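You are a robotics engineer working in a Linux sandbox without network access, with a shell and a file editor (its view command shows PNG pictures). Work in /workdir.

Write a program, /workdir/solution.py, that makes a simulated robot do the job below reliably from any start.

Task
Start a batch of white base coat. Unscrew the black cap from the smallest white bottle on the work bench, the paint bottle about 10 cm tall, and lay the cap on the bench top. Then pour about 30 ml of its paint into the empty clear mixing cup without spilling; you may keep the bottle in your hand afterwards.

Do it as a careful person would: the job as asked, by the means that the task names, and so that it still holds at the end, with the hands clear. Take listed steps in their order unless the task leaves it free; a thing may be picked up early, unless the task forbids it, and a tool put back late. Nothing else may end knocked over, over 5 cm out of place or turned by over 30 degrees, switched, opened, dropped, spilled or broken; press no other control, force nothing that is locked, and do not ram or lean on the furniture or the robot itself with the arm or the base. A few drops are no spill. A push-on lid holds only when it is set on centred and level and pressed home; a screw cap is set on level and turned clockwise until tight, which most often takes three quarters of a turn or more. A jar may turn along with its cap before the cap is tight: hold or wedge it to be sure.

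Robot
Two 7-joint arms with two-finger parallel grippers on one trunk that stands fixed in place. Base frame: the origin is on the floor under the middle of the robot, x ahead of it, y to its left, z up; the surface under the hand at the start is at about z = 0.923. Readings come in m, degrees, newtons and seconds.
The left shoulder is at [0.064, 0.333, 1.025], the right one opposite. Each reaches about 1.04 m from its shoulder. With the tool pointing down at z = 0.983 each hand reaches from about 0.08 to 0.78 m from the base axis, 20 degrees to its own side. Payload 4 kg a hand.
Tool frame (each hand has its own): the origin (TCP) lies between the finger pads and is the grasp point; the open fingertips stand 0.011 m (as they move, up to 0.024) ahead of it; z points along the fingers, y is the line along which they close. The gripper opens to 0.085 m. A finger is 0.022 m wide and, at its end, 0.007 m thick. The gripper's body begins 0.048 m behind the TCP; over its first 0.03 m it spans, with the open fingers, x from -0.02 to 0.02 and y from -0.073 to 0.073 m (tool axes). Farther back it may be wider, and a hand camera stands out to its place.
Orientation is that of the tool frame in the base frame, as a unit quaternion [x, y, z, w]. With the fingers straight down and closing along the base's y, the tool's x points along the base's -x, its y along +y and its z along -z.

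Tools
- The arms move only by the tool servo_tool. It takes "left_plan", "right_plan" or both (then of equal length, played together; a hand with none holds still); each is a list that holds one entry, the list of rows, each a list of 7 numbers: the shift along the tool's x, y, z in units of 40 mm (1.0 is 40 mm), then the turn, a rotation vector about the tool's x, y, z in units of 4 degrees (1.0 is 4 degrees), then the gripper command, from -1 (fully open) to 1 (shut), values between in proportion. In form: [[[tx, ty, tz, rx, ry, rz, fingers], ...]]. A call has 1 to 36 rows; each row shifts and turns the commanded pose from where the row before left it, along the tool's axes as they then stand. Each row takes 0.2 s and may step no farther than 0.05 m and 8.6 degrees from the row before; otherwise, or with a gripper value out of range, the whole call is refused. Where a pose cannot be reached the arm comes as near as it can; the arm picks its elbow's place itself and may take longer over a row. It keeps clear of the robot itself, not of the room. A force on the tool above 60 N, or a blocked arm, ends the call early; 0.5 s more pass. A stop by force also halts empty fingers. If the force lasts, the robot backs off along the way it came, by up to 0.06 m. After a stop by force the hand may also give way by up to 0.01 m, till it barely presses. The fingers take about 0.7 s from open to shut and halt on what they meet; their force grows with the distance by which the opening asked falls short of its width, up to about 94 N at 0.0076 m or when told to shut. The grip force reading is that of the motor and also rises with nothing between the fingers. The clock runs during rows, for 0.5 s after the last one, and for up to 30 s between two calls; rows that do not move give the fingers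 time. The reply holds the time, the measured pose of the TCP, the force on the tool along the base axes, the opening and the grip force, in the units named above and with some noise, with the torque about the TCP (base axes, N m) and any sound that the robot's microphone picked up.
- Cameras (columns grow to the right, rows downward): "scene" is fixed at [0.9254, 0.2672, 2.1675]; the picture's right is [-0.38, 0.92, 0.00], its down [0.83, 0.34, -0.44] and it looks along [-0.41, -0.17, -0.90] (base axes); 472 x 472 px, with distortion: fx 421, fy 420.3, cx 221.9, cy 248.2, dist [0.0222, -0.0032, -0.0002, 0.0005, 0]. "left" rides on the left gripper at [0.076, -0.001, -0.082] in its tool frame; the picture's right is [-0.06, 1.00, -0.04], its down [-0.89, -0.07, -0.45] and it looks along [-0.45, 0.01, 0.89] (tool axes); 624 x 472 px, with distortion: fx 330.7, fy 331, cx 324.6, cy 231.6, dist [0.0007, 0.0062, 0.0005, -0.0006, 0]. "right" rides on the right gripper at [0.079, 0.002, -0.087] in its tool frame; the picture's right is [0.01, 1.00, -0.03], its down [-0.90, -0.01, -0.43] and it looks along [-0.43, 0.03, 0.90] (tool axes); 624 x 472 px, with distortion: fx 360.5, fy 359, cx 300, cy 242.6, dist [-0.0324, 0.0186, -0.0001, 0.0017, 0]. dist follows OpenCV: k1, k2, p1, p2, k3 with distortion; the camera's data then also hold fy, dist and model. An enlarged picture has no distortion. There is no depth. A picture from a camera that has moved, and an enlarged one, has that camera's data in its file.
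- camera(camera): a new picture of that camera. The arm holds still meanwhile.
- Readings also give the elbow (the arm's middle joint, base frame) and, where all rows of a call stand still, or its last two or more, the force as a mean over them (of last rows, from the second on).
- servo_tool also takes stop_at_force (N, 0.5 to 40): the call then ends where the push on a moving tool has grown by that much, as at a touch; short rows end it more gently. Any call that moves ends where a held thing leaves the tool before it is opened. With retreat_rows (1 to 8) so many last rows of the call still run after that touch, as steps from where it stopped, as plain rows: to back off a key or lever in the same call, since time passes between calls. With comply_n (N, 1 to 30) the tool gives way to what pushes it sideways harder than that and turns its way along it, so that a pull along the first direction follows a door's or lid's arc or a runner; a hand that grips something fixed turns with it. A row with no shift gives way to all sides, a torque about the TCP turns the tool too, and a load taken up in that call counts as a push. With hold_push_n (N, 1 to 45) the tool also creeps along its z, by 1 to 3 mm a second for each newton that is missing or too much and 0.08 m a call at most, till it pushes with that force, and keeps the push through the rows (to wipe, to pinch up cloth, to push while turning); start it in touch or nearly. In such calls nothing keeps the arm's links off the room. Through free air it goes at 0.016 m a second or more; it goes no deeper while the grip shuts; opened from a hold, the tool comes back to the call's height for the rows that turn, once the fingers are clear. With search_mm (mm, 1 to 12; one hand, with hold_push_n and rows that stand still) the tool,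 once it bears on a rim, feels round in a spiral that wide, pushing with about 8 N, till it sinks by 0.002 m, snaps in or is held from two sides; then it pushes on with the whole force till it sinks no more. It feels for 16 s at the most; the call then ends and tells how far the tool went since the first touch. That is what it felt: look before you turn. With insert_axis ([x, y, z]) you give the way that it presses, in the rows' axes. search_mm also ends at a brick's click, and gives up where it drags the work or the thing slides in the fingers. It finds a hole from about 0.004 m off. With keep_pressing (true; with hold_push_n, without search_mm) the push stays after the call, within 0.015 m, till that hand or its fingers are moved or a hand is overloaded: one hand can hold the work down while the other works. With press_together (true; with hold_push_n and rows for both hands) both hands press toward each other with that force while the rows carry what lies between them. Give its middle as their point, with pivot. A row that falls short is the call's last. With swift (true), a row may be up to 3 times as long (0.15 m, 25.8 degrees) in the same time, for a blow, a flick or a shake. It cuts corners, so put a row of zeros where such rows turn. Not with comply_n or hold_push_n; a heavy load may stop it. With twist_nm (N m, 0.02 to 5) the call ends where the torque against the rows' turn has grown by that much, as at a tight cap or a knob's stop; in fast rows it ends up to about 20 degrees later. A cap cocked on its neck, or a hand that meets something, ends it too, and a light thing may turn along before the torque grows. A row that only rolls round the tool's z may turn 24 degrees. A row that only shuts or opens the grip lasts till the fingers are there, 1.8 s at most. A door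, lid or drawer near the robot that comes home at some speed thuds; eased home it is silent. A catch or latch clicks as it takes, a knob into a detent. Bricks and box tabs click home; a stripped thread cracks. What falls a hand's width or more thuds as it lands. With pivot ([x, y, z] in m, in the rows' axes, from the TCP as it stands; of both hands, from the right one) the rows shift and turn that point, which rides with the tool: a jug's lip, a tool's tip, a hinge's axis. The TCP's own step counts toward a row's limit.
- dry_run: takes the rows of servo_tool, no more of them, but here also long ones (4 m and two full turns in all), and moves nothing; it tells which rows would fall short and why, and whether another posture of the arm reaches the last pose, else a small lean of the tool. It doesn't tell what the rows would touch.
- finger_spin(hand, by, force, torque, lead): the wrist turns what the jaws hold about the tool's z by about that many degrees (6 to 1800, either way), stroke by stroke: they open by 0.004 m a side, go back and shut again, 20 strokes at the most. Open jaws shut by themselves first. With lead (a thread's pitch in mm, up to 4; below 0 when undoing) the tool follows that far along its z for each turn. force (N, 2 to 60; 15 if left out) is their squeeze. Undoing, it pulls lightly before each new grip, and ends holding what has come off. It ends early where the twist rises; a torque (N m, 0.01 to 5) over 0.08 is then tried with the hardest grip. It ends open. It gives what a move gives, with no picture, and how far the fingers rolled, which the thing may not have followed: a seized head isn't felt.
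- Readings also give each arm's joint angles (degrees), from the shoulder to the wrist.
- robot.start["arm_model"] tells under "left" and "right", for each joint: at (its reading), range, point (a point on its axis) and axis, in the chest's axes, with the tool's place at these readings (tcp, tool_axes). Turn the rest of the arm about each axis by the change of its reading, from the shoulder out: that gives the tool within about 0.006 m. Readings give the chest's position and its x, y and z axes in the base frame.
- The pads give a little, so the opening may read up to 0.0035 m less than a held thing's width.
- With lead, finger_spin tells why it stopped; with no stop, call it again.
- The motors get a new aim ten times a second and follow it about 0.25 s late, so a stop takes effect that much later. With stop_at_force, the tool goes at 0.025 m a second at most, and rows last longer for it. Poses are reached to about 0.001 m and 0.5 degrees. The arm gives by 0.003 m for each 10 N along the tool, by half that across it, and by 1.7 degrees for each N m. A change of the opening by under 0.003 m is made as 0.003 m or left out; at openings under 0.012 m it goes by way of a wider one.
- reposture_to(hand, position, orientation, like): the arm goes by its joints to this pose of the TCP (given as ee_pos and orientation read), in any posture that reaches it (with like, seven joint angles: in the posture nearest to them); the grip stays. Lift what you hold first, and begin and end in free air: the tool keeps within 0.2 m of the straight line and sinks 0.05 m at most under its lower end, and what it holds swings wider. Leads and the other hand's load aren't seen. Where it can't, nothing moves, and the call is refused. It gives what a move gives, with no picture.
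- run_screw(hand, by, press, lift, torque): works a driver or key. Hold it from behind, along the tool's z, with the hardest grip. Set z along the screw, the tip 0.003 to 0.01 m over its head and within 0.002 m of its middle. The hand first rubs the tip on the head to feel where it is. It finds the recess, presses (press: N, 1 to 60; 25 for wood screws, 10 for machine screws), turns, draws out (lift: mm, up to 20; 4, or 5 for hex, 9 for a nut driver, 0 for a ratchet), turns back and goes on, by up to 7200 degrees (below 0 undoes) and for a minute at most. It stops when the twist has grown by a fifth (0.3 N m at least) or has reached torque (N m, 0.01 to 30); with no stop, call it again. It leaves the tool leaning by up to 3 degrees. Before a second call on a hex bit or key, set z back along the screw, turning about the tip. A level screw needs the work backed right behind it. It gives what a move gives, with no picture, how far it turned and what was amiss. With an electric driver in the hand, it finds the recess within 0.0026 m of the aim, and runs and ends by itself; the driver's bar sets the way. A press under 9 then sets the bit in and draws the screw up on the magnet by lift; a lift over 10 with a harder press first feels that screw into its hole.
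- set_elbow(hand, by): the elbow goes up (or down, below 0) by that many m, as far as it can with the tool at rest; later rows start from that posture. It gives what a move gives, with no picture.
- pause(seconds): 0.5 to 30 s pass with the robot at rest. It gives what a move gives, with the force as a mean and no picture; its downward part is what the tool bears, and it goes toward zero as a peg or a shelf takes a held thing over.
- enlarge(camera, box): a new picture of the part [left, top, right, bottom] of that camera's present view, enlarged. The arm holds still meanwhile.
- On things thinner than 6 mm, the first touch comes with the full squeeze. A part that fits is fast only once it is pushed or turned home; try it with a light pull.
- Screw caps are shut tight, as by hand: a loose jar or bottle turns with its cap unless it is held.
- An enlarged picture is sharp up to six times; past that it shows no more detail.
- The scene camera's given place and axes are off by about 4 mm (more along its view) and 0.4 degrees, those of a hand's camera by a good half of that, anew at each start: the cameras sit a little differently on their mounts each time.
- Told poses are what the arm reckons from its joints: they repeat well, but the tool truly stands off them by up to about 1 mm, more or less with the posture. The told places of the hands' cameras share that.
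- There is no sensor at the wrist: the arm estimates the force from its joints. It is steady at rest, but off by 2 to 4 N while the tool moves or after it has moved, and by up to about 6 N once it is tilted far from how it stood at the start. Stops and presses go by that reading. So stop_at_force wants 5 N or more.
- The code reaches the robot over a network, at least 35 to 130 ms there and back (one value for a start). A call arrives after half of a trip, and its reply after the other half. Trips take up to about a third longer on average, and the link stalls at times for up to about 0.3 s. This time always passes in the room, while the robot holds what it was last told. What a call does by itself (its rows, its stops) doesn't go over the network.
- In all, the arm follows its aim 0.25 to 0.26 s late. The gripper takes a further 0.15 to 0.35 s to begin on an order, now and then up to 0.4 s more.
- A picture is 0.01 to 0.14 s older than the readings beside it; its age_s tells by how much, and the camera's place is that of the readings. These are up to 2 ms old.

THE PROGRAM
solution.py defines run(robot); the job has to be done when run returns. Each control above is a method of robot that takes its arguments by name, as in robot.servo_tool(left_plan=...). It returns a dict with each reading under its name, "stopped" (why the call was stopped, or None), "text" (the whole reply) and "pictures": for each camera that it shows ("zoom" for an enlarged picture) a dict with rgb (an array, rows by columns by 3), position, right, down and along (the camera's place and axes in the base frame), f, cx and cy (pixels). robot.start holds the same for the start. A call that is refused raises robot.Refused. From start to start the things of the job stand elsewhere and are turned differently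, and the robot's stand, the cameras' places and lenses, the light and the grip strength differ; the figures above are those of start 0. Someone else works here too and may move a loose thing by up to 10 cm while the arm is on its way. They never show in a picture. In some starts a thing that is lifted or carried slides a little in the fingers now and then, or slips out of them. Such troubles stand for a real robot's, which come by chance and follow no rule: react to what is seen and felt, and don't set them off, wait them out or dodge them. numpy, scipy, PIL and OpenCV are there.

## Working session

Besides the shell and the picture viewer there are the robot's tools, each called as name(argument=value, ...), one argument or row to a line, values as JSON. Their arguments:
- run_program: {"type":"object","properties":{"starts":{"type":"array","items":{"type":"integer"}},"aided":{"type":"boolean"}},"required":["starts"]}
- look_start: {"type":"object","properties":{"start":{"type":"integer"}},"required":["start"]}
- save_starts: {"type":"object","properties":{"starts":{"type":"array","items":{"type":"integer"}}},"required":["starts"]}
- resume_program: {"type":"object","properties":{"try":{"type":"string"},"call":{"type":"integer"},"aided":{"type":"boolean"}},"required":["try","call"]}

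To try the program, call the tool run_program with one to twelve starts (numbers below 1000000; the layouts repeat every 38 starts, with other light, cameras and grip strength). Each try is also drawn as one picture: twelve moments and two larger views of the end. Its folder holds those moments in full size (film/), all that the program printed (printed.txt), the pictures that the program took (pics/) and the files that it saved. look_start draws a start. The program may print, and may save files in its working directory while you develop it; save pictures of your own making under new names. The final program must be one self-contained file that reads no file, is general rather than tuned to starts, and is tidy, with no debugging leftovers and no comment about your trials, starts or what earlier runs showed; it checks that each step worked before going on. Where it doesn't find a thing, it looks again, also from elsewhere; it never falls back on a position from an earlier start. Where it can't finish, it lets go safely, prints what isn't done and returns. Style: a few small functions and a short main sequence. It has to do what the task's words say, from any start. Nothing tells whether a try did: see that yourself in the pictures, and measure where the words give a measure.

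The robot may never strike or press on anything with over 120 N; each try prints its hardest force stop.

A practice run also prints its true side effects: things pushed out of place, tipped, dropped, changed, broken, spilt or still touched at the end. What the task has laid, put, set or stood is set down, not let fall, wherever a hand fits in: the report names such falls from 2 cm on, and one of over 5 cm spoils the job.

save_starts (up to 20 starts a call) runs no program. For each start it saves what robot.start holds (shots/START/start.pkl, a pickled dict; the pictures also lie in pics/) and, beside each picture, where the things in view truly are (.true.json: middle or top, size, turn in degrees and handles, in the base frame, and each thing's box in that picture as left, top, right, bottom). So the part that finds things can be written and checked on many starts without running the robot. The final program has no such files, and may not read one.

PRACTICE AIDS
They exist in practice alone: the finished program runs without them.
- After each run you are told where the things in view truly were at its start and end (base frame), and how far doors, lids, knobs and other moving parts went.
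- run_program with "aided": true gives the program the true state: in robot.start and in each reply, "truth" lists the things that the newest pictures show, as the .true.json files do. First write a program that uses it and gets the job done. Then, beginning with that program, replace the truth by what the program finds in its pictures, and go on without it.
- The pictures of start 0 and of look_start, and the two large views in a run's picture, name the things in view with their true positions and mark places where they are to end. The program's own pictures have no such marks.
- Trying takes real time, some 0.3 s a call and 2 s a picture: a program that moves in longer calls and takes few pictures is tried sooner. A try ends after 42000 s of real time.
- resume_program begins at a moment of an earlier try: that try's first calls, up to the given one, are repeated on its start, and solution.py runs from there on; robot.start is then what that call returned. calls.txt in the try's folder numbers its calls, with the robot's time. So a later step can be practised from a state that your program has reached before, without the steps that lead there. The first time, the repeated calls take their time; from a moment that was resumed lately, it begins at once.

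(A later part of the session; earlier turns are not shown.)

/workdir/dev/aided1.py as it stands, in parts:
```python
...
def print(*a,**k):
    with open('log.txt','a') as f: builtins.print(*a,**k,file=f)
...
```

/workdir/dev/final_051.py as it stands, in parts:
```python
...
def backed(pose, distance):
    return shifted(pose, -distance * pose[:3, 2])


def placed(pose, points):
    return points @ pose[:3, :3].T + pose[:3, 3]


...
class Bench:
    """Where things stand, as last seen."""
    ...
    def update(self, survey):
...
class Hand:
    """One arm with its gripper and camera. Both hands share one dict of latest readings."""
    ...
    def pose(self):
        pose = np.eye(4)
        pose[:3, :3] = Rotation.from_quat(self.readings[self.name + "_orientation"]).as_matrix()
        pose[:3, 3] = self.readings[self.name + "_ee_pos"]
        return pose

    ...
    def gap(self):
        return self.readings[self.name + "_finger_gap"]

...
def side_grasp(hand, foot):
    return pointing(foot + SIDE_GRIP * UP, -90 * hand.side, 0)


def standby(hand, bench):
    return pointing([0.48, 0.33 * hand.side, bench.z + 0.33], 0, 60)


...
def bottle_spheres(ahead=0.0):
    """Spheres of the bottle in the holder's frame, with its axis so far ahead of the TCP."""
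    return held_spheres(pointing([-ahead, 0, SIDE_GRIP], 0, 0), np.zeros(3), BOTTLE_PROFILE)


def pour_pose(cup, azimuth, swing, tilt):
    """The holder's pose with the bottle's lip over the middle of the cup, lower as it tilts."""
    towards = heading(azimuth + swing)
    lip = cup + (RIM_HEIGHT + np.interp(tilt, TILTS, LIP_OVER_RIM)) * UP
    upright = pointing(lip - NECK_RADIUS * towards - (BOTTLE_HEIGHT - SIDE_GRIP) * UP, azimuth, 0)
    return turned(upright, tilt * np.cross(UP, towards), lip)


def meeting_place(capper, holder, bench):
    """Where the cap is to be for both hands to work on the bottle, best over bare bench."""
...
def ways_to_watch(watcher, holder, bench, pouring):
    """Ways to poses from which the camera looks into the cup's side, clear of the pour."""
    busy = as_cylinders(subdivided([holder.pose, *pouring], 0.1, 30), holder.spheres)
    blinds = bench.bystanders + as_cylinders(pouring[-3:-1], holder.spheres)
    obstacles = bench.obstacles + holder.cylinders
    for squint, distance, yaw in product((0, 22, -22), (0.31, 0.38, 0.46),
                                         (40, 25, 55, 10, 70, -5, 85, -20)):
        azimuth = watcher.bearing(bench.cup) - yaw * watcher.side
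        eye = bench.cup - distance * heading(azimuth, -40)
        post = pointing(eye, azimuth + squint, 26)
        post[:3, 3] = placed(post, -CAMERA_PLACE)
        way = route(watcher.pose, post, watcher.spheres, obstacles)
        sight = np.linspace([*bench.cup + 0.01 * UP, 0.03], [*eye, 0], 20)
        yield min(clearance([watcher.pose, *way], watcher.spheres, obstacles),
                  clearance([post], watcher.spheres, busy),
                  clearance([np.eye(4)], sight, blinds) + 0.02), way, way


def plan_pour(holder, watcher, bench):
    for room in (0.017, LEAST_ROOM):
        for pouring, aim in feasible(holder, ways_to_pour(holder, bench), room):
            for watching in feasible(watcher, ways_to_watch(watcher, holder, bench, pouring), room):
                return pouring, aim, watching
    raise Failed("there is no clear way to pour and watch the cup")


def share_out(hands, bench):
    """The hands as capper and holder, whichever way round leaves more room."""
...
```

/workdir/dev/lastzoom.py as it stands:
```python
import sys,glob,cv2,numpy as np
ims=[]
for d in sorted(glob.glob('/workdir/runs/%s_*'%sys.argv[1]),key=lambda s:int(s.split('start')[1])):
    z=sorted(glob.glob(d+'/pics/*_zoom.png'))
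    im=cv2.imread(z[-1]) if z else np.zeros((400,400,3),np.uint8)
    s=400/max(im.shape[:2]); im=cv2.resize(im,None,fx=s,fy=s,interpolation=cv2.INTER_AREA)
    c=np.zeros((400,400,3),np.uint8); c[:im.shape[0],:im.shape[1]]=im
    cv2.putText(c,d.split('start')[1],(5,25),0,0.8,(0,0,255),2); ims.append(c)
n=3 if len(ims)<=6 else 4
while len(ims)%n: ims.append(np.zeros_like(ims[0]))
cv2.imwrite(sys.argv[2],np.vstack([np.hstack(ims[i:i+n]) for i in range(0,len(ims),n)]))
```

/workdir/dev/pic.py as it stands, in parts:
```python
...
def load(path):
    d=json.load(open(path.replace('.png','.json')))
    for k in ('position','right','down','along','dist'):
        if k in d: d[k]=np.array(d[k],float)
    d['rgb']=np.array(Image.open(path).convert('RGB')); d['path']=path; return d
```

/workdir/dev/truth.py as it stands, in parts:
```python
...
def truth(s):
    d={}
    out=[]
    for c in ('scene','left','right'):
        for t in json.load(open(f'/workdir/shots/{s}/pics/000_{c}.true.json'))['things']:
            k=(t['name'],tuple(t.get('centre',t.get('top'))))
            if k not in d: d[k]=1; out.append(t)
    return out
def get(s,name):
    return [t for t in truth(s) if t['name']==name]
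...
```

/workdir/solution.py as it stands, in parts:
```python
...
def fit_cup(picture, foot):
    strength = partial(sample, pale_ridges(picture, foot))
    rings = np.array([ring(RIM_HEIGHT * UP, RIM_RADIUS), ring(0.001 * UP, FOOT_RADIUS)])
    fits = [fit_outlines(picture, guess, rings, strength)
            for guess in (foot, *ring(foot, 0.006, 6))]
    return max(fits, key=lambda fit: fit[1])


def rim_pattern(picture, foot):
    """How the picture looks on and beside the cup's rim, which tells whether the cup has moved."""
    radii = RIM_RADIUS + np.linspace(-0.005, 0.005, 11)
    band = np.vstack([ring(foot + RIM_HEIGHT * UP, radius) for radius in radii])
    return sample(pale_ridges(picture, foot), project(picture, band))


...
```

run_program(
  starts=[87017,24842,982131,952777,811534,244463,955436,950527,40475,549373,212978,589156],
)

```text
start 87017: the program ran to its end; ended at 249 s after 129 calls; force stops 0; side effects: none; picture: runs/051_start87017/film.png
truly, at the start (base frame, m): white paint bottle middle [0.679, -0.065, 0.961], turned 9.0 degrees; work bench top top [0.583, 0.187, 0.913], turned -89.0 degrees; mixing cup middle [0.308, 0.069, 0.954], turned 59.0 degrees; bottle cap middle [0.543, 0.205, 1.072], turned -48.0 degrees; gloss clear bottle middle [0.543, 0.205, 0.996], turned -48.0 degrees; paper slip middle [0.542, -0.073, 0.916], its own corners [[0.515, -0.062, 0.915], [0.548, -0.101, 0.915], [0.57, -0.083, 0.915], [0.536, -0.044, 0.915]], 100% lying open; nitrile glove middle [0.576, -0.229, 0.923]; cup lid middle [0.542, -0.072, 0.916], turned -89.0 degrees; bottle cap middle [0.556, 0.413, 1.109], turned -97.0 degrees; bottle cap middle [0.679, -0.065, 1.005], turned 9.0 degrees; reducer bottle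 middle [0.556, 0.413, 1.014], turned -97.0 degrees
truly, at the end (base frame, m): white paint bottle middle [0.304, 0.076, 1.246], turned 33.0 degrees; work bench top top [0.583, 0.187, 0.913], turned -89.0 degrees; mixing cup middle [0.308, 0.069, 0.954], turned 59.0 degrees; bottle cap middle [0.4, 0.0, 0.921], turned -170.0 degrees; paper slip middle [0.542, -0.073, 0.916], its own corners [[0.515, -0.062, 0.915], [0.548, -0.101, 0.915], [0.57, -0.083, 0.915], [0.536, -0.044, 0.915]], 100% lying open; cup lid middle [0.542, -0.072, 0.916], turned -89.0 degrees; nitrile glove middle [0.576, -0.229, 0.923]; bottle cap middle [0.543, 0.205, 1.072], turned -48.0 degrees; gloss clear bottle middle [0.543, 0.205, 0.996], turned -48.0 degrees; bottle cap middle [0.556, 0.413, 1.109], turned -97.0 degrees; tracing pad middle [0.555, -0.503, 0.948], turned -81.0 degrees; nitrile glove middle [0.771, -0.21, 0.924]
Done: the cap lies on the bench and the cup holds 30 ml.

start 24842: the program ran to its end; ended at 236 s after 129 calls; force stops 0; side effects: none; picture: runs/051_start24842/film.png
truly, at the start (base frame, m): white paint bottle middle [0.702, -0.217, 0.976], turned -22.0 degrees; mixing cup middle [0.297, 0.125, 0.969], turned -75.0 degrees; bottle cap middle [0.512, 0.098, 1.087], turned -37.0 degrees; gloss clear bottle middle [0.512, 0.098, 1.011], turned -37.0 degrees; bottle cap middle [0.511, 0.326, 1.124], turned -43.0 degrees; nitrile glove middle [0.552, -0.33, 0.938]; paper slip middle [0.516, -0.174, 0.931], its own corners [[0.488, -0.164, 0.93], [0.522, -0.203, 0.93], [0.543, -0.184, 0.93], [0.509, -0.145, 0.93]], 100% lying open; cup lid middle [0.516, -0.174, 0.931], turned -89.0 degrees; reducer bottle middle [0.511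, 0.326, 1.029], turned -43.0 degrees; bottle cap middle [0.702, -0.217, 1.02], turned -22.0 degrees; bottle cap middle [0.59, 0.377, 1.02], turned -111.0 degrees; candy paint bottle middle [0.59, 0.377, 0.976], turned -111.0 degrees; tracing pad middle [0.535, -0.602, 0.965], turned -80.0 degrees; sketch pad middle [0.542, -0.612, 0.976], turned -82.0 degrees
truly, at the end (base frame, m): white paint bottle middle [0.298, 0.135, 1.263], turned -19.0 degrees; work bench top top [0.553, 0.087, 0.928], turned -89.0 degrees; mixing cup middle [0.297, 0.125, 0.969], turned -75.0 degrees; bottle cap middle [0.362, -0.099, 0.936], turned 173.0 degrees; paper slip middle [0.516, -0.174, 0.931], its own corners [[0.488, -0.164, 0.93], [0.522, -0.203, 0.93], [0.543, -0.184, 0.93], [0.509, -0.145, 0.93]], 100% lying open; cup lid middle [0.516, -0.174, 0.931], turned -89.0 degrees; gloss clear bottle middle [0.512, 0.098, 1.011], turned -37.0 degrees; bottle cap middle [0.512, 0.098, 1.087], turned -37.0 degrees; bottle cap middle [0.511, 0.326, 1.124], turned -43.0 degrees; nitrile glove middle [0.552, -0.33, 0.938]; reducer bottle middle [0.511, 0.326, 1.029], turned -43.0 degrees; bottle cap middle [0.59, 0.377, 1.02], turned -111.0 degrees
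Done: the cap lies on the bench and the cup holds 29 ml.

start 982131: the program ran to its end; ended at 261 s after 133 calls; force stops 0; side effects: none; picture: runs/051_start982131/film.png
truly, at the start (base frame, m): white paint bottle middle [0.748, 0.022, 0.963], turned 33.0 degrees; work bench top top [0.592, 0.036, 0.914], turned -93.0 degrees; mixing cup middle [0.333, 0.083, 0.955], turned 179.0 degrees; bottle cap middle [0.577, 0.262, 1.11], turned -100.0 degrees; bottle cap middle [0.55, 0.061, 1.073], turned -58.0 degrees; reducer bottle middle [0.577, 0.262, 1.016], turned -100.0 degrees; gloss clear bottle middle [0.55, 0.061, 0.997], turned -58.0 degrees; paper slip middle [0.534, -0.22, 0.917], its own corners [[0.507, -0.208, 0.916], [0.538, -0.25, 0.916], [0.56, -0.233, 0.916], [0.529, -0.191, 0.916]], 100% lying open; cup lid middle [0.534, -0.22, 0.917], turned -93.0 degrees; bottle cap middle [0.664, 0.323, 1.006], turned -133.0 degrees; nitrile glove middle [0.557, -0.379, 0.925]; candy paint bottle middle [0.664, 0.323, 0.963], turned -133.0 degrees; sanding pad middle [0.584, 0.393, 0.916], turned -87.0 degrees
truly, at the end (base frame, m): white paint bottle middle [0.336, 0.073, 1.248], turned 1.0 degrees; mixing cup middle [0.333, 0.083, 0.955], turned 179.0 degrees; bottle cap middle [0.55, 0.061, 1.073], turned -58.0 degrees; reducer bottle middle [0.577, 0.262, 1.016], turned -100.0 degrees; bottle cap middle [0.577, 0.262, 1.11], turned -100.0 degrees; sanding pad middle [0.584, 0.393, 0.916], turned -87.0 degrees; gloss clear bottle middle [0.55, 0.061, 0.997], turned -58.0 degrees; bottle cap middle [0.42, -0.021, 0.923], turned -18.0 degrees; bottle cap middle [0.664, 0.323, 1.006], turned -133.0 degrees; candy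 paint bottle middle [0.664, 0.323, 0.963], turned -133.0 degrees
Done: the cap lies on the bench and the cup holds 30 ml.

start 952777: the program ran to its end; ended at 244 s after 126 calls; force stops 0; side effects: none; picture: runs/051_start952777/film.png
truly, at the start (base frame, m): white paint bottle middle [0.405, 0.021, 0.966], turned 15.0 degrees; work bench top top [0.552, 0.131, 0.917], turned -89.0 degrees; mixing cup middle [0.396, 0.212, 0.959], turned -10.0 degrees; bottle cap middle [0.405, 0.021, 1.009], turned 15.0 degrees; bottle cap middle [0.52, 0.141, 1.076], turned -31.0 degrees; bottle cap middle [0.514, 0.361, 1.113], turned -123.0 degrees; gloss clear bottle middle [0.52, 0.141, 1.0], turned -31.0 degrees; reducer bottle middle [0.514, 0.361, 1.019], turned -123.0 degrees; paper slip middle [0.514, -0.129, 0.92], its own corners [[0.486, -0.119, 0.92], [0.52, -0.158, 0.92], [0.541, -0.139, 0.92], [0.507, -0.1, 0.92]], 100% lying open; cup lid middle [0.514, -0.129, 0.921], turned -89.0 degrees; bottle cap middle [0.588, 0.403, 1.009], turned -60.0 degrees; nitrile glove middle [0.549, -0.285, 0.928]; candy paint bottle middle [0.588, 0.403, 0.966], turned -60.0 degrees
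truly, at the end (base frame, m): white paint bottle middle [0.399, 0.199, 1.238], turned 7.0 degrees; work bench top top [0.552, 0.131, 0.917], turned -89.0 degrees; mixing cup middle [0.396, 0.212, 0.959], turned -10.0 degrees; bottle cap middle [0.52, 0.141, 1.076], turned -31.0 degrees; reducer bottle middle [0.514, 0.361, 1.019], turned -123.0 degrees; bottle cap middle [0.514, 0.361, 1.113], turned -123.0 degrees; gloss clear bottle middle [0.52, 0.141, 1.0], turned -31.0 degrees; bottle cap middle [0.588, 0.403, 1.009], turned -60.0 degrees; sanding pad middle [0.547, 0.507, 0.919], turned -69.0 degrees; candy paint bottle middle [0.588, 0.403, 0.966], turned -60.0 degrees; bottle cap middle [0.379, -0.06, 0.926], turned -10.0 degrees; light towel middle [0.506, 0.724, 0.924], its own corners [[0.347, 0.799, 0.919], [0.49, 0.58, 0.919], [0.679, 0.655, 0.919], [0.552, 0.872, 0.929]], 52% lying open; cotton swab middle [0.704, 0.231, 0.919], turned 4.0 degrees
Done: the cap lies on the bench and the cup holds 29 ml.

start 811534: the program ran to its end; ended at 247 s after 136 calls; force stops 0; side effects: none; picture: runs/051_start811534/film.png
truly, at the start (base frame, m): white paint bottle middle [0.412, -0.071, 0.967], turned 129.0 degrees; work bench top top [0.566, 0.147, 0.919], turned -91.0 degrees; mixing cup middle [0.359, 0.098, 0.96], turned -101.0 degrees; bottle cap middle [0.535, 0.163, 1.078], turned -90.0 degrees; bottle cap middle [0.412, -0.071, 1.011], turned 129.0 degrees; gloss clear bottle middle [0.535, 0.163, 1.002], turned -90.0 degrees; bottle cap middle [0.529, 0.371, 1.115], turned -29.0 degrees; paper slip middle [0.517, -0.112, 0.922], its own corners [[0.489, -0.1, 0.921], [0.522, -0.141, 0.921], [0.544, -0.123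, 0.921], [0.511, -0.083, 0.921]], 100% lying open; cup lid middle [0.517, -0.112, 0.922], turned -91.0 degrees; nitrile glove middle [0.546, -0.269, 0.93]; reducer bottle middle [0.529, 0.371, 1.02], turned -29.0 degrees
truly, at the end (base frame, m): white paint bottle middle [0.362, 0.107, 1.253], turned 147.0 degrees; work bench top top [0.566, 0.147, 0.919], turned -91.0 degrees; mixing cup middle [0.359, 0.098, 0.96], turned -101.0 degrees; bottle cap middle [0.341, -0.04, 0.927], turned -13.0 degrees; paper slip middle [0.517, -0.112, 0.922], its own corners [[0.489, -0.1, 0.921], [0.522, -0.141, 0.921], [0.544, -0.123, 0.921], [0.511, -0.083, 0.921]], 100% lying open; cup lid middle [0.517, -0.112, 0.922], turned -91.0 degrees; bottle cap middle [0.535, 0.163, 1.078], turned -90.0 degrees; nitrile glove middle [0.546, -0.269, 0.93]; gloss clear bottle middle [0.535, 0.163, 1.002], turned -90.0 degrees; bottle cap middle [0.529, 0.371, 1.115], turned -29.0 degrees; reducer bottle middle [0.529, 0.371, 1.02], turned -29.0 degrees; nitrile glove middle [0.741, -0.257, 0.93]
Done: the cap lies on the bench and the cup holds 30 ml.

start 244463: the program ran to its end; ended at 234 s after 128 calls; force stops 0; side effects: none; picture: runs/051_start244463/film.png
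truly, at the start (base frame, m): white paint bottle middle [0.416, -0.096, 0.974], turned -45.0 degrees; work bench top top [0.57, 0.159, 0.925], turned -87.0 degrees; mixing cup middle [0.298, 0.012, 0.966], turned -9.0 degrees; bottle cap middle [0.543, 0.174, 1.084], turned -47.0 degrees; bottle cap middle [0.416, -0.096, 1.017], turned -45.0 degrees; gloss clear bottle middle [0.543, 0.174, 1.008], turned -47.0 degrees; bottle cap middle [0.53, 0.401, 1.121], turned -57.0 degrees; paper slip middle [0.541, -0.102, 0.928], its own corners [[0.513, -0.093, 0.927], [0.548, -0.131, 0.927], [0.569, -0.111, 0.927], [0.533, -0.074, 0.927]], 100% lying open; cup lid middle [0.541, -0.102, 0.928], turned -87.0 degrees; nitrile glove middle [0.582, -0.257, 0.936]; reducer bottle middle [0.53, 0.401, 1.027], turned -57.0 degrees
truly, at the end (base frame, m): white paint bottle middle [0.304, 0.021, 1.257], turned -22.0 degrees; work bench top top [0.57, 0.159, 0.925], turned -87.0 degrees; mixing cup middle [0.298, 0.012, 0.966], turned -9.0 degrees; bottle cap middle [0.399, 0.0, 0.934], turned 129.0 degrees; paper slip middle [0.541, -0.102, 0.928], its own corners [[0.513, -0.093, 0.927], [0.548, -0.131, 0.927], [0.569, -0.111, 0.927], [0.533, -0.074, 0.927]], 100% lying open; cup lid middle [0.541, -0.102, 0.928], turned -87.0 degrees; nitrile glove middle [0.582, -0.257, 0.936]; bottle cap middle [0.543, 0.174, 1.084], turned -47.0 degrees; gloss clear bottle middle [0.543, 0.174, 1.008], turned -47.0 degrees; tracing pad middle [0.572, -0.535, 0.959], turned -79.0 degrees; plastic bag middle [0.352, -0.62, 0.959]; wrapped panel pack middle [0.57, -0.53, 0.941], turned -81.0 degrees; sketch pad middle [0.579, -0.544, 0.97], turned -81.0 degrees
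Done: the cap lies on the bench and the cup holds 29 ml.

start 955436: the program ran to its end; ended at 255 s after 129 calls; force stops 0; side effects: none; picture: runs/051_start955436/film.png
truly, at the start (base frame, m): white paint bottle middle [0.636, 0.061, 0.969], turned 167.0 degrees; work bench top top [0.699, 0.153, 0.92], turned -93.0 degrees; mixing cup middle [0.808, -0.044, 0.961], turned 149.0 degrees; bottle cap middle [0.656, 0.165, 1.079], turned -100.0 degrees; bottle cap middle [0.636, 0.061, 1.012], turned 167.0 degrees; gloss clear bottle middle [0.656, 0.165, 1.003], turned -100.0 degrees; bottle cap middle [0.669, 0.384, 1.116], turned -103.0 degrees; paper slip middle [0.641, -0.103, 0.923], its own corners [[0.615, -0.091, 0.922], [0.646, -0.132, 0.922], [0.668, -0.115, 0.922], [0.637, -0.074, 0.922]], 100% lying open; cup lid middle [0.641, -0.103, 0.923], turned -93.0 degrees; nitrile glove middle [0.665, -0.262, 0.931]; reducer bottle middle [0.669, 0.384, 1.022], turned -103.0 degrees
truly, at the end (base frame, m): white paint bottle middle [0.81, -0.054, 1.253], turned 40.0 degrees; work bench top top [0.699, 0.153, 0.92], turned -93.0 degrees; mixing cup middle [0.808, -0.044, 0.961], turned 149.0 degrees; gloss clear bottle middle [0.656, 0.165, 1.003], turned -100.0 degrees; bottle cap middle [0.656, 0.165, 1.079], turned -100.0 degrees; paper slip middle [0.641, -0.103, 0.923], its own corners [[0.615, -0.091, 0.922], [0.646, -0.132, 0.922], [0.668, -0.115, 0.922], [0.637, -0.074, 0.922]], 100% lying open; cup lid middle [0.641, -0.103, 0.923], turned -93.0 degrees; nitrile glove middle [0.665, -0.262, 0.931]; reducer bottle middle [0.669, 0.384, 1.022], turned -103.0 degrees; nitrile glove middle [0.86, -0.255,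 0.932]; bottle cap middle [0.669, 0.384, 1.116], turned -103.0 degrees; bottle cap middle [0.76, 0.417, 1.012], turned -118.0 degrees; candy paint bottle middle [0.76, 0.417, 0.969], turned -118.0 degrees; cotton swab middle [0.946, 0.313, 0.922], turned -25.0 degrees
Done: the cap lies on the bench and the cup holds 30 ml.

start 950527: the program ran to its end; ended at 251 s after 132 calls; force stops 0; side effects: none; picture: runs/051_start950527/film.png
truly, at the start (base frame, m): white paint bottle middle [0.792, -0.135, 0.964], turned 22.0 degrees; work bench top top [0.554, 0.12, 0.916], turned -91.0 degrees; mixing cup middle [0.673, 0.092, 0.957], turned -58.0 degrees; bottle cap middle [0.515, 0.136, 1.075], turned -103.0 degrees; gloss clear bottle middle [0.515, 0.136, 0.999], turned -103.0 degrees; bottle cap middle [0.543, 0.348, 1.112], turned -121.0 degrees; paper slip middle [0.505, -0.139, 0.919], its own corners [[0.478, -0.127, 0.918], [0.511, -0.168, 0.918], [0.532, -0.15, 0.918], [0.5, -0.11, 0.918]], 100% lying open; cup lid middle [0.505, -0.139, 0.919], turned -91.0 degrees; reducer bottle middle [0.543, 0.348, 1.017], turned -121.0 degrees; nitrile glove middle [0.535, -0.296, 0.927]; bottle cap middle [0.606, 0.391, 1.008], turned -84.0 degrees; candy paint bottle middle [0.606, 0.391, 0.964], turned -84.0 degrees
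truly, at the end (base frame, m): white paint bottle middle [0.676, 0.1, 1.246], turned 62.0 degrees; work bench top top [0.554, 0.12, 0.916], turned -91.0 degrees; mixing cup middle [0.673, 0.092, 0.957], turned -58.0 degrees; paper slip middle [0.505, -0.139, 0.919], its own corners [[0.478, -0.127, 0.918], [0.511, -0.168, 0.918], [0.532, -0.15, 0.918], [0.5, -0.11, 0.918]], 100% lying open; cup lid middle [0.505, -0.139, 0.919], turned -91.0 degrees; bottle cap middle [0.515, 0.136, 1.075], turned -103.0 degrees; nitrile glove middle [0.73, -0.283, 0.927]; nitrile glove middle [0.535, -0.296, 0.927]; gloss clear bottle middle [0.515, 0.136, 0.999], turned -103.0 degrees; bottle cap middle [0.543, 0.348, 1.112], turned -121.0 degrees; cotton swab middle [0.715, 0.193, 0.918], turned 17.0 degrees; bottle cap middle [0.3, -0.08, 0.924], turned -99.0 degrees; reducer bottle middle [0.543, 0.348, 1.017], turned -121.0 degrees; masking film roll middle [0.772, -0.44, 0.925], turned -23.0 degrees; candy paint bottle middle [0.606, 0.391, 0.964], turned -84.0 degrees
Done: the cap lies on the bench and the cup holds 30 ml.

start 40475: the program ran to its end; ended at 236 s after 129 calls; force stops 0; side effects: none; picture: runs/051_start40475/film.png
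truly, at the start (base frame, m): white paint bottle middle [0.406, -0.134, 0.961], turned -167.0 degrees; work bench top top [0.546, 0.148, 0.913], turned -90.0 degrees; mixing cup middle [0.689, 0.113, 0.954], turned 3.0 degrees; bottle cap middle [0.523, 0.16, 1.072], turned -118.0 degrees; bottle cap middle [0.406, -0.134, 1.005], turned -167.0 degrees; gloss clear bottle middle [0.523, 0.16, 0.996], turned -118.0 degrees; bottle cap middle [0.522, 0.373, 1.109], turned -101.0 degrees; paper slip middle [0.503, -0.112, 0.916], its own corners [[0.476, -0.101, 0.915], [0.509, -0.141, 0.915], [0.53, -0.123, 0.915], [0.497, -0.083, 0.915]], 100% lying open; cup lid middle [0.503, -0.112, 0.916], turned -90.0 degrees; nitrile glove middle [0.536, -0.269, 0.923]; reducer bottle middle [0.522, 0.373, 1.014], turned -101.0 degrees; bottle cap middle [0.584, 0.421, 1.005], turned -156.0 degrees
truly, at the end (base frame, m): white paint bottle middle [0.692, 0.122, 1.247], turned -151.0 degrees; work bench top top [0.546, 0.148, 0.913], turned -90.0 degrees; mixing cup middle [0.689, 0.113, 0.954], turned 3.0 degrees; paper slip middle [0.503, -0.112, 0.916], its own corners [[0.476, -0.101, 0.915], [0.509, -0.141, 0.915], [0.53, -0.123, 0.915], [0.497, -0.083, 0.915]], 100% lying open; cup lid middle [0.503, -0.112, 0.916], turned -90.0 degrees; nitrile glove middle [0.73, -0.251, 0.924]; bottle cap middle [0.523, 0.16, 1.072], turned -118.0 degrees; nitrile glove middle [0.536, -0.269, 0.923]; gloss clear bottle middle [0.523, 0.16, 0.996], turned -118.0 degrees; bottle cap middle [0.361, -0.041, 0.921], turned 56.0 degrees; bottle cap middle [0.522, 0.373, 1.109], turned -101.0 degrees; cotton swab middle [0.698, 0.235, 0.914], turned 11.0 degrees; masking film roll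 middle [0.776, -0.407, 0.922], turned -22.0 degrees; reducer bottle middle [0.522, 0.373, 1.014], turned -101.0 degrees; candy paint bottle middle [0.584, 0.421, 0.961], turned -156.0 degrees
Done: the cap lies on the bench and the cup holds 29 ml.

start 549373: the program ran to its end; ended at 244 s after 132 calls; force stops 0; side effects: none; picture: runs/051_start549373/film.png
truly, at the start (base frame, m): white paint bottle middle [0.728, -0.154, 0.961], turned -44.0 degrees; work bench top top [0.581, 0.148, 0.912], turned -91.0 degrees; mixing cup middle [0.717, 0.099, 0.953], turned 75.0 degrees; bottle cap middle [0.535, 0.177, 1.071], turned -109.0 degrees; gloss clear bottle middle [0.535, 0.177, 0.995], turned -109.0 degrees; bottle cap middle [0.554, 0.386, 1.108], turned -134.0 degrees; paper slip middle [0.533, -0.111, 0.915], its own corners [[0.506, -0.099, 0.914], [0.539, -0.14, 0.914], [0.561, -0.122, 0.914], [0.528, -0.082, 0.914]], 100% lying open; cup lid middle [0.533, -0.111, 0.915], turned -91.0 degrees; nitrile glove middle [0.564, -0.268, 0.923]; reducer bottle middle [0.554, 0.386, 1.014], turned -134.0 degrees; bottle cap middle [0.623, 0.42, 1.004], turned -128.0 degrees
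truly, at the end (base frame, m): white paint bottle middle [0.721, 0.107, 1.246], turned -5.0 degrees; work bench top top [0.581, 0.148, 0.912], turned -91.0 degrees; mixing cup middle [0.717, 0.099, 0.953], turned 75.0 degrees; paper slip middle [0.533, -0.111, 0.915], its own corners [[0.506, -0.099, 0.914], [0.539, -0.14, 0.914], [0.561, -0.122, 0.914], [0.528, -0.082, 0.914]], 100% lying open; cup lid middle [0.533, -0.111, 0.915], turned -91.0 degrees; nitrile glove middle [0.759, -0.254, 0.924]; nitrile glove middle [0.564, -0.268, 0.923]; bottle cap middle [0.535, 0.177, 1.071], turned -109.0 degrees; gloss clear bottle middle [0.535, 0.177, 0.995], turned -109.0 degrees; bottle cap middle [0.38, -0.041, 0.921], turned -164.0 degrees; masking film roll middle [0.802, -0.411, 0.921], turned -23.0 degrees; cotton swab middle [0.812, 0.305, 0.914], turned -39.0 degrees; reducer bottle middle [0.554, 0.386, 1.014], turned -134.0 degrees; candy paint bottle middle [0.623, 0.42, 0.961], turned -128.0 degrees
Done: the cap lies on the bench and the cup holds 30 ml.

start 212978: the program ran to its end; ended at 245 s after 129 calls; force stops 0; side effects: none; picture: runs/051_start212978/film.png
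truly, at the start (base frame, m): white paint bottle middle [0.438, 0.141, 0.967], turned 139.0 degrees; work bench top top [0.604, -0.129, 0.919], turned 94.0 degrees; mixing cup middle [0.831, -0.138, 0.96], turned -25.0 degrees; bottle cap middle [0.438, 0.141, 1.01], turned 139.0 degrees; nitrile glove middle [0.394, 0.257, 0.93]; bottle cap middle [0.637, -0.137, 1.077], turned 136.0 degrees; cotton swab middle [0.357, -0.267, 0.92], turned 146.0 degrees; gloss clear bottle middle [0.637, -0.137, 1.001], turned 136.0 degrees; masking film roll middle [0.338, 0.41, 0.927], turned 162.0 degrees; bottle cap middle [0.639, -0.347, 1.114], turned 39.0 degrees; nitrile glove middle [0.587, 0.287, 0.929]; paper slip middle [0.63, 0.133, 0.922], its own corners [[0.658, 0.124, 0.921], [0.622, 0.161, 0.921], [0.602, 0.142, 0.921], [0.638, 0.104, 0.921]], 100% lying open; cup lid middle [0.63, 0.133, 0.922], turned 94.0 degrees; reducer bottle middle [0.639, -0.347, 1.02], turned 39.0 degrees; bottle cap middle [0.581, -0.401, 1.01], turned 115.0 degrees
truly, at the end (base frame, m): white paint bottle middle [0.831, -0.147, 1.253], turned 97.0 degrees; work bench top top [0.604, -0.129, 0.919], turned 94.0 degrees; mixing cup middle [0.831, -0.138, 0.96], turned -25.0 degrees; paper slip middle [0.63, 0.133, 0.922], its own corners [[0.658, 0.124, 0.921], [0.622, 0.161, 0.921], [0.602, 0.142, 0.921], [0.638, 0.104, 0.921]], 100% lying open; cup lid middle [0.63, 0.133, 0.922], turned 94.0 degrees; gloss clear bottle middle [0.637, -0.137, 1.001], turned 136.0 degrees; bottle cap middle [0.637, -0.137, 1.077], turned 136.0 degrees; bottle cap middle [0.639, -0.347, 1.114], turned 39.0 degrees; nitrile glove middle [0.587, 0.287, 0.929]; reducer bottle middle [0.639, -0.347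, 1.02], turned 39.0 degrees; bottle cap middle [0.381, 0.079, 0.927], turned 92.0 degrees; bottle cap middle [0.581, -0.401, 1.01], turned 115.0 degrees; nitrile glove middle [0.394, 0.257, 0.93]; candy paint bottle middle [0.581, -0.401, 0.967], turned 115.0 degrees
truly, parts that move: right glasses arm turns from 84 (shut) to 0 (open) degrees: 0 at the start, 0 to 0 on the way, 0 at the end
Done: the cap lies on the bench and the cup holds 30 ml.

start 589156: the program ran to its end; ended at 239 s after 129 calls; force stops 0; side effects: none; picture: runs/051_start589156/film.png
truly, at the start (base frame, m): white paint bottle middle [0.73, -0.064, 0.974], turned -25.0 degrees; work bench top top [0.584, 0.114, 0.926], turned -95.0 degrees; mixing cup middle [0.389, -0.029, 0.967], turned 23.0 degrees; bottle cap middle [0.555, 0.146, 1.084], turned -138.0 degrees; gloss clear bottle middle [0.555, 0.146, 1.008], turned -138.0 degrees; bottle cap middle [0.569, 0.341, 1.121], turned -143.0 degrees; paper slip middle [0.519, -0.141, 0.929], its own corners [[0.492, -0.127, 0.928], [0.522, -0.17, 0.928], [0.545, -0.154, 0.928], [0.515, -0.111, 0.928]], 100% lying open; cup lid middle [0.519, -0.141, 0.929], turned -95.0 degrees; reducer bottle middle [0.569, 0.341, 1.027], turned -143.0 degrees; nitrile glove middle [0.538, -0.3, 0.936]
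truly, at the end (base frame, m): white paint bottle middle [0.391, -0.017, 1.261], turned 21.0 degrees; work bench top top [0.584, 0.114, 0.926], turned -95.0 degrees; mixing cup middle [0.389, -0.029, 0.967], turned 23.0 degrees; paper slip middle [0.519, -0.141, 0.929], its own corners [[0.492, -0.127, 0.928], [0.522, -0.17, 0.928], [0.545, -0.154, 0.928], [0.515, -0.111, 0.928]], 100% lying open; cup lid middle [0.519, -0.141, 0.929], turned -95.0 degrees; nitrile glove middle [0.538, -0.3, 0.936]; bottle cap middle [0.555, 0.146, 1.084], turned -138.0 degrees; bottle cap middle [0.301, 0.08, 0.934], turned -151.0 degrees; gloss clear bottle middle [0.555, 0.146, 1.008], turned -138.0 degrees; tracing pad middle [0.491, -0.575, 0.964], turned -87.0 degrees; nitrile glove middle [0.734, -0.299, 0.937]; wrapped panel pack middle [0.489, -0.568, 0.943], turned -89.0 degrees; sketch pad middle [0.497, -0.585, 0.974], turned -89.0 degrees; bottle cap middle [0.569, 0.341, 1.121], turned -143.0 degrees; plastic bag middle [0.26, -0.627, 0.959]; stir stick middle [0.581, -0.597, 0.983], turned -99.0 degrees
Done: the cap lies on the bench and the cup holds 30 ml.
```

```bash
cd /workdir && python3 dev/lastzoom.py 051 dev/z051.png && python3 - <<'E'
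import cv2,numpy as np,glob
im=cv2.imread('/workdir/dev/z051.png'); im=np.vstack([im[i*400:i*400+302] for i in range(3)])
d='/workdir/runs/051_start955436'
f=sorted(glob.glob(d+'/film/*'))[-1]; a=cv2.resize(cv2.imread(f),(400,400))
p=[x for x in sorted(glob.glob(d+'/pics/*.png')) if 'zoom' not in x][-2]; b=cv2.resize(cv2.imread(p),(529,400))
row=np.zeros((400,1600,3),np.uint8); row[:,:400]=a; row[:,400:929]=b
cv2.imwrite('/workdir/dev/z051b.png',np.vstack([im,row]))
E
```

```text
(no output)
```

View /workdir/dev/z051b.png

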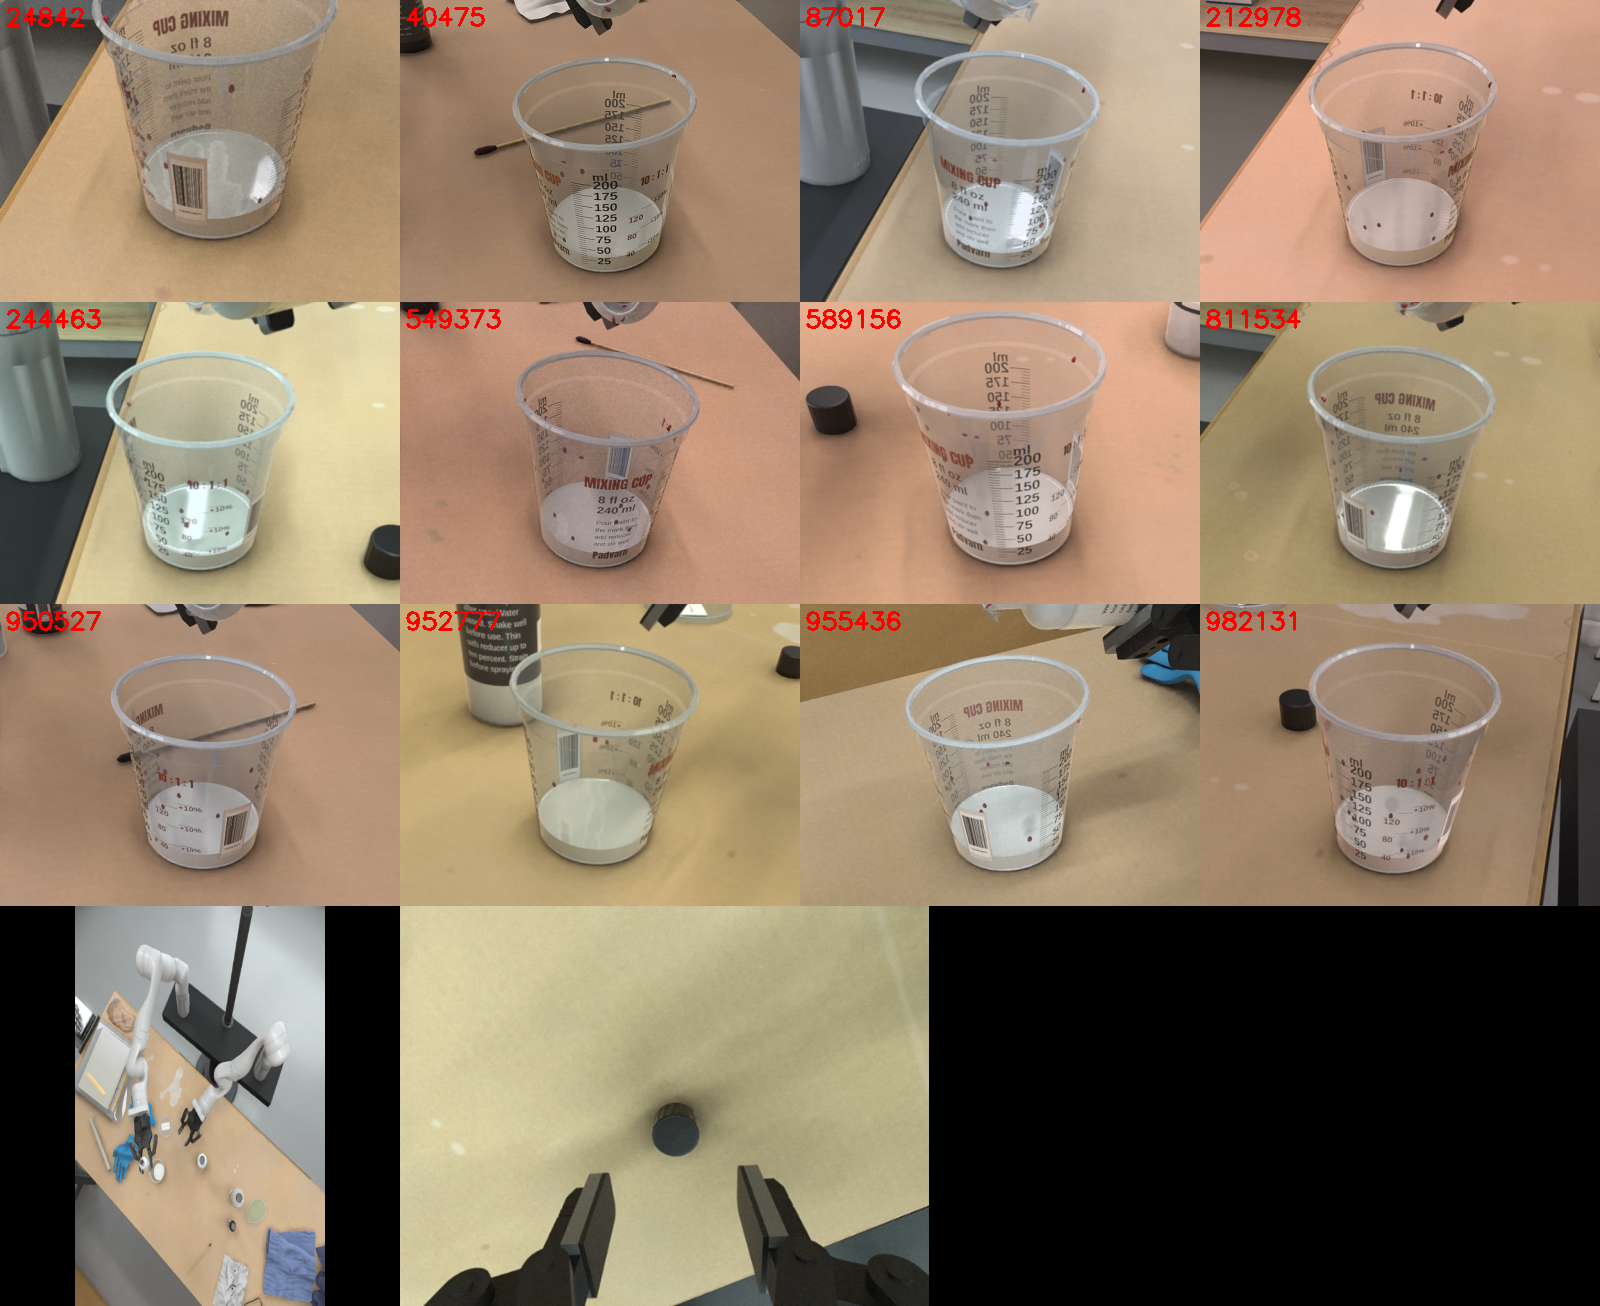

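```bash
cd /workdir && python3 - <<'E'
import glob,json,numpy as np,cv2
rows={}
for d in glob.glob('runs/*_start*'):
    for h in ('left','right'):
        try: j=json.load(open(f'{d}/pics/000_{h}.json'))
        except Exception: continue
        a=np.array(j['along']); dip=np.degrees(np.arctan2(a[0],-a[2]))
        if not 5<dip<50: continue
        up=np.degrees(np.arctan(j['cy']/j.get('fy',j['f'])))
        rows[(d.split('start')[1],h)]=(dip,up,dip-up,j['f'],np.degrees(np.arctan(j['cx']/j['f'])))
A=np.array(list(rows.values())); print(len(A)); print(np.percentile(A,[0,1,10,50,90,99,100],axis=0).round(1))
for k,v in sorted(rows.items(),key=lambda kv:-kv[1][2])[:6]: print(k,np.round(v,1))
E
```

```text
368
[[ 2.070e+01  2.960e+01 -1.770e+01  2.958e+02  3.670e+01]
 [ 2.080e+01  3.020e+01 -1.650e+01  2.976e+02  3.730e+01]
 [ 2.200e+01  3.170e+01 -1.330e+01  3.130e+02  3.890e+01]
 [ 2.610e+01  3.440e+01 -8.400e+00  3.450e+02  4.220e+01]
 [ 2.970e+01  3.740e+01 -3.600e+00  3.827e+02  4.520e+01]
 [ 3.050e+01  3.860e+01 -1.000e+00  3.997e+02  4.670e+01]
 [ 3.060e+01  3.900e+01  2.000e-01  4.042e+02  4.690e+01]]
('17', 'left') [3.060e+01 3.030e+01 2.000e-01 3.857e+02 3.950e+01]
('885138', 'left') [ 29.5  29.9  -0.4 393.5  38. ]
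('1041', 'right') [ 30.3  30.8  -0.5 380.2  38.8]
('4', 'left') [ 29.3  30.2  -0.9 390.   38.4]
('777839', 'left') [ 30.3  31.3  -1.1 378.4  38.5]
('1914', 'right') [ 30.   31.7  -1.7 385.4  39.2]
```

```bash
cd /workdir && python3 - <<'E'
import glob,json,numpy as np,cv2,sys
sys.dont_write_bytecode=True
import solution as S
def load(f):
    j=json.load(open(f[:-4]+'.json')); p={k:(np.array(v) if isinstance(v,list) else v) for k,v in j.items()}
    p['rgb']=cv2.imread(f)[:,:,::-1].copy(); return p
for d,true in (('runs/051_start24842',[0.297,0.125,0.928]),('runs/051_start589156',[0.389,-0.029,0.926])):
    z=sorted(glob.glob(d+'/pics/*_zoom.png')); p=load(z[0])
    for off in ([0,0,0],[0.004,-0.003,0.003],[-0.004,0.004,-0.003]):
        c,s=S.fit_cup(p,np.array(true)+off); print(d,(1000*(c-true)).round(1),round(s,2))
    pats=[S.rim_pattern(load(f),c) for f in z]
    print('least corr',min(np.corrcoef(a,b)[0,1] for a,b in zip(pats,pats[1:])).round(2))
    j=json.load(open(d+'/pics/000_right.json')); a=j['along']; print(np.degrees(np.arctan2(a[0],-a[2]))-np.degrees(np.arctan(j['cy']/j['fy'])))
E
```

```text
runs/051_start24842 [1.7 1.4 3. ] 0.64
runs/051_start24842 [1.6 1.5 2.9] 0.63
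runs/051_start24842 [1.7 1.4 3. ] 0.65
least corr 0.91
-2.3848402255110415
runs/051_start589156 [0.3 0.4 0.5] 0.85
runs/051_start589156 [0.3 0.4 0.4] 0.86
runs/051_start589156 [0.3 0.3 0.5] 0.84
least corr 0.99
-4.677682631526501
```

```bash
cd /workdir && cat dev/t_plan4.py | head -40; head -20 dev/truth.py
```

```text
from t_plan import *
for s in (10,1):
    cup=np.array([*get(s,'mixing cup')[0]['centre'][:2],0.92]); B=get(s,'white paint bottle')[0]['centre']
    by=[(*t['centre'][:2],0.033,0,0.92+t['size'][2]+0.025) for t in truth(s) if t['name'].endswith('bottle') and not t['name'].startswith('white')]
    H=Hand(None,'right' if B[1]>0 else 'left',{}); foot=np.zeros(3); sp=np.vstack([hand_spheres(0.0324),held_spheres(pointing(foot+BODY_GRIP*UP,0,0),foot,BOTTLE_PROFILE)])
    print(s,cup,by[0])
    for yaw in (-60,-40,-20,0,20,40,60,80,100):
        o=[]
        for sw in (-70,-50,-30,0,30,50,70):
            way=[pour_pose(cup,H.bearing(cup)-yaw*H.side,sw*H.side,t) for t in TILTS]
            r=np.linalg.norm([backed(p,0.31)[:3,3]-H.shoulder for p in way],axis=1)
            o.append('%4d/%2d,%2d'%(clearance(way,sp,by)*1000,r[0]*100,r[-2]*100))
        print('%4d'%yaw,*o)
import json,glob,os
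def truth(s):
    d={}
    out=[]
    for c in ('scene','left','right'):
        for t in json.load(open(f'/workdir/shots/{s}/pics/000_{c}.true.json'))['things']:
            k=(t['name'],tuple(t.get('centre',t.get('top'))))
            if k not in d: d[k]=1; out.append(t)
    return out
def get(s,name):
    return [t for t in truth(s) if t['name']==name]
def starts():
    return sorted(int(x) for x in os.listdir('/workdir/shots'))
```

```bash
cd /workdir && cat > dev/t_watch.py <<'E'
import sys,types,numpy as np
sys.dont_write_bytecode=True
sys.path.insert(0,'/workdir/dev')
from truth import *
src=open('/workdir/dev/final_051.py').read()
def mod(dip):
    m=types.ModuleType('m'); exec(src.replace('azimuth + squint, 26)','azimuth + squint, %d)'%dip),m.__dict__)
    m.Hand.reaches=lambda self,path: max(np.linalg.norm(m.backed(p,0.31)[:3,3]-self.shoulder) for p in path)<0.72
    return m
from scipy.spatial.transform import Rotation
def put(h,pose,gap):
    h.readings.update({h.name+'_ee_pos':pose[:3,3],h.name+'_orientation':Rotation.from_matrix(pose[:3,:3]).as_quat(),h.name+'_finger_gap':gap})
M={d:mod(d) for d in (26,21)}
for s in range(38):
    out=[]
    for d,m in M.items():
        try:
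            b=m.Bench(); c=get(s,'mixing cup')[0]['centre']; b.z=c[2]-0.041; b.cup=np.array([*c[:2],b.z]); b.bottle=np.array([*get(s,'white paint bottle')[0]['centre'][:2],b.z])
        except Exception as e: out.append('n/a'); continue
        b.bystanders=[(*t['centre'][:2],0.033,0,b.z+t['size'][2]+0.025) for t in truth(s) if t['name'].endswith('bottle') and not t['name'].startswith('white')]
        b.spots=np.zeros((0,3)); R={}; hands=[m.Hand(None,n,R) for n in ('left','right')]
        for h in hands: put(h,m.standby(h,b),0.085)
        w,h=m.share_out(hands,b)
        foot=m.meeting_place(w,h,b)-m.CAP_MIDDLE*m.UP
        P=m.backed(m.side_grasp(h,foot),0.15); P[2,3]=m.pour_pose(b.cup,0,0,0)[2,3]
        put(h,P,0.033); h.opening=0.027; h.load=m.bottle_spheres(); put(w,m.standby(w,b),0.048)
        try:
            pouring,aim,way=m.plan_pour(h,w,b)
            room=[r for r,p,_ in m.ways_to_watch(w,h,b,pouring) if np.allclose(p[-1],way[-1])][0]
            eye=m.placed(way[-1],m.CAMERA_PLACE)
            out.append('aim %4d %3d eye %s room %d'%(*aim,(100*eye[:2]).round(),1000*room))
        except m.Failed: out.append('FAIL')
    if out[0].split('room')[0]!=out[1].split('room')[0] or 'room' not in out[0] or int(out[1].split('room')[1])<28: print(s,*out,sep=' | ')
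E
python3 dev/t_watch.py
```

```text
20 | n/a | n/a
21 | n/a | n/a
22 | n/a | n/a
23 | n/a | n/a
24 | n/a | n/a
25 | n/a | n/a
26 | n/a | n/a
27 | n/a | n/a
28 | n/a | n/a
29 | n/a | n/a
30 | n/a | n/a
31 | n/a | n/a
32 | n/a | n/a
33 | n/a | n/a
34 | n/a | n/a
35 | n/a | n/a
36 | n/a | n/a
37 | n/a | n/a
```

save_starts(
  starts=[20,21,22,23,24,25,26,27,28,29,30,31,32,33,34,35,36,37],
)

```text
shots/20: start.pkl, pics/000_scene.true.json, pics/000_right.true.json, pics/000_left.true.json
shots/21: start.pkl, pics/000_scene.true.json, pics/000_right.true.json, pics/000_left.true.json
shots/22: start.pkl, pics/000_scene.true.json, pics/000_right.true.json, pics/000_left.true.json
shots/23: start.pkl, pics/000_scene.true.json, pics/000_right.true.json, pics/000_left.true.json
shots/24: start.pkl, pics/000_scene.true.json, pics/000_right.true.json, pics/000_left.true.json
shots/25: start.pkl, pics/000_scene.true.json, pics/000_right.true.json, pics/000_left.true.json
shots/26: start.pkl, pics/000_scene.true.json, pics/000_right.true.json, pics/000_left.true.json
shots/27: start.pkl, pics/000_scene.true.json, pics/000_right.true.json, pics/000_left.true.json
shots/28: start.pkl, pics/000_scene.true.json, pics/000_right.true.json, pics/000_left.true.json
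shots/29: start.pkl, pics/000_scene.true.json, pics/000_right.true.json, pics/000_left.true.json
shots/30: start.pkl, pics/000_scene.true.json, pics/000_right.true.json, pics/000_left.true.json
shots/31: start.pkl, pics/000_scene.true.json, pics/000_right.true.json, pics/000_left.true.json
shots/32: start.pkl, pics/000_scene.true.json, pics/000_right.true.json, pics/000_left.true.json
shots/33: start.pkl, pics/000_scene.true.json, pics/000_right.true.json, pics/000_left.true.json
shots/34: start.pkl, pics/000_scene.true.json, pics/000_right.true.json, pics/000_left.true.json
shots/35: start.pkl, pics/000_scene.true.json, pics/000_right.true.json, pics/000_left.true.json
shots/36: start.pkl, pics/000_scene.true.json, pics/000_right.true.json, pics/000_left.true.json
shots/37: start.pkl, pics/000_scene.true.json, pics/000_right.true.json, pics/000_left.true.json
```

```bash
cd /workdir && python3 dev/t_watch.py
```

```text
(no output)
```

```bash
cd /workdir && sed -i 's/azimuth + squint, 26)/azimuth + squint, 21)/' src/d_plan.py && ./build.sh && cp solution.py dev/final_052.py && cp -r src dev/src_052 && diff dev/final_051.py solution.py
```

```text
740c740
<         post = pointing(eye, azimuth + squint, 26)
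---
>         post = pointing(eye, azimuth + squint, 21)
```

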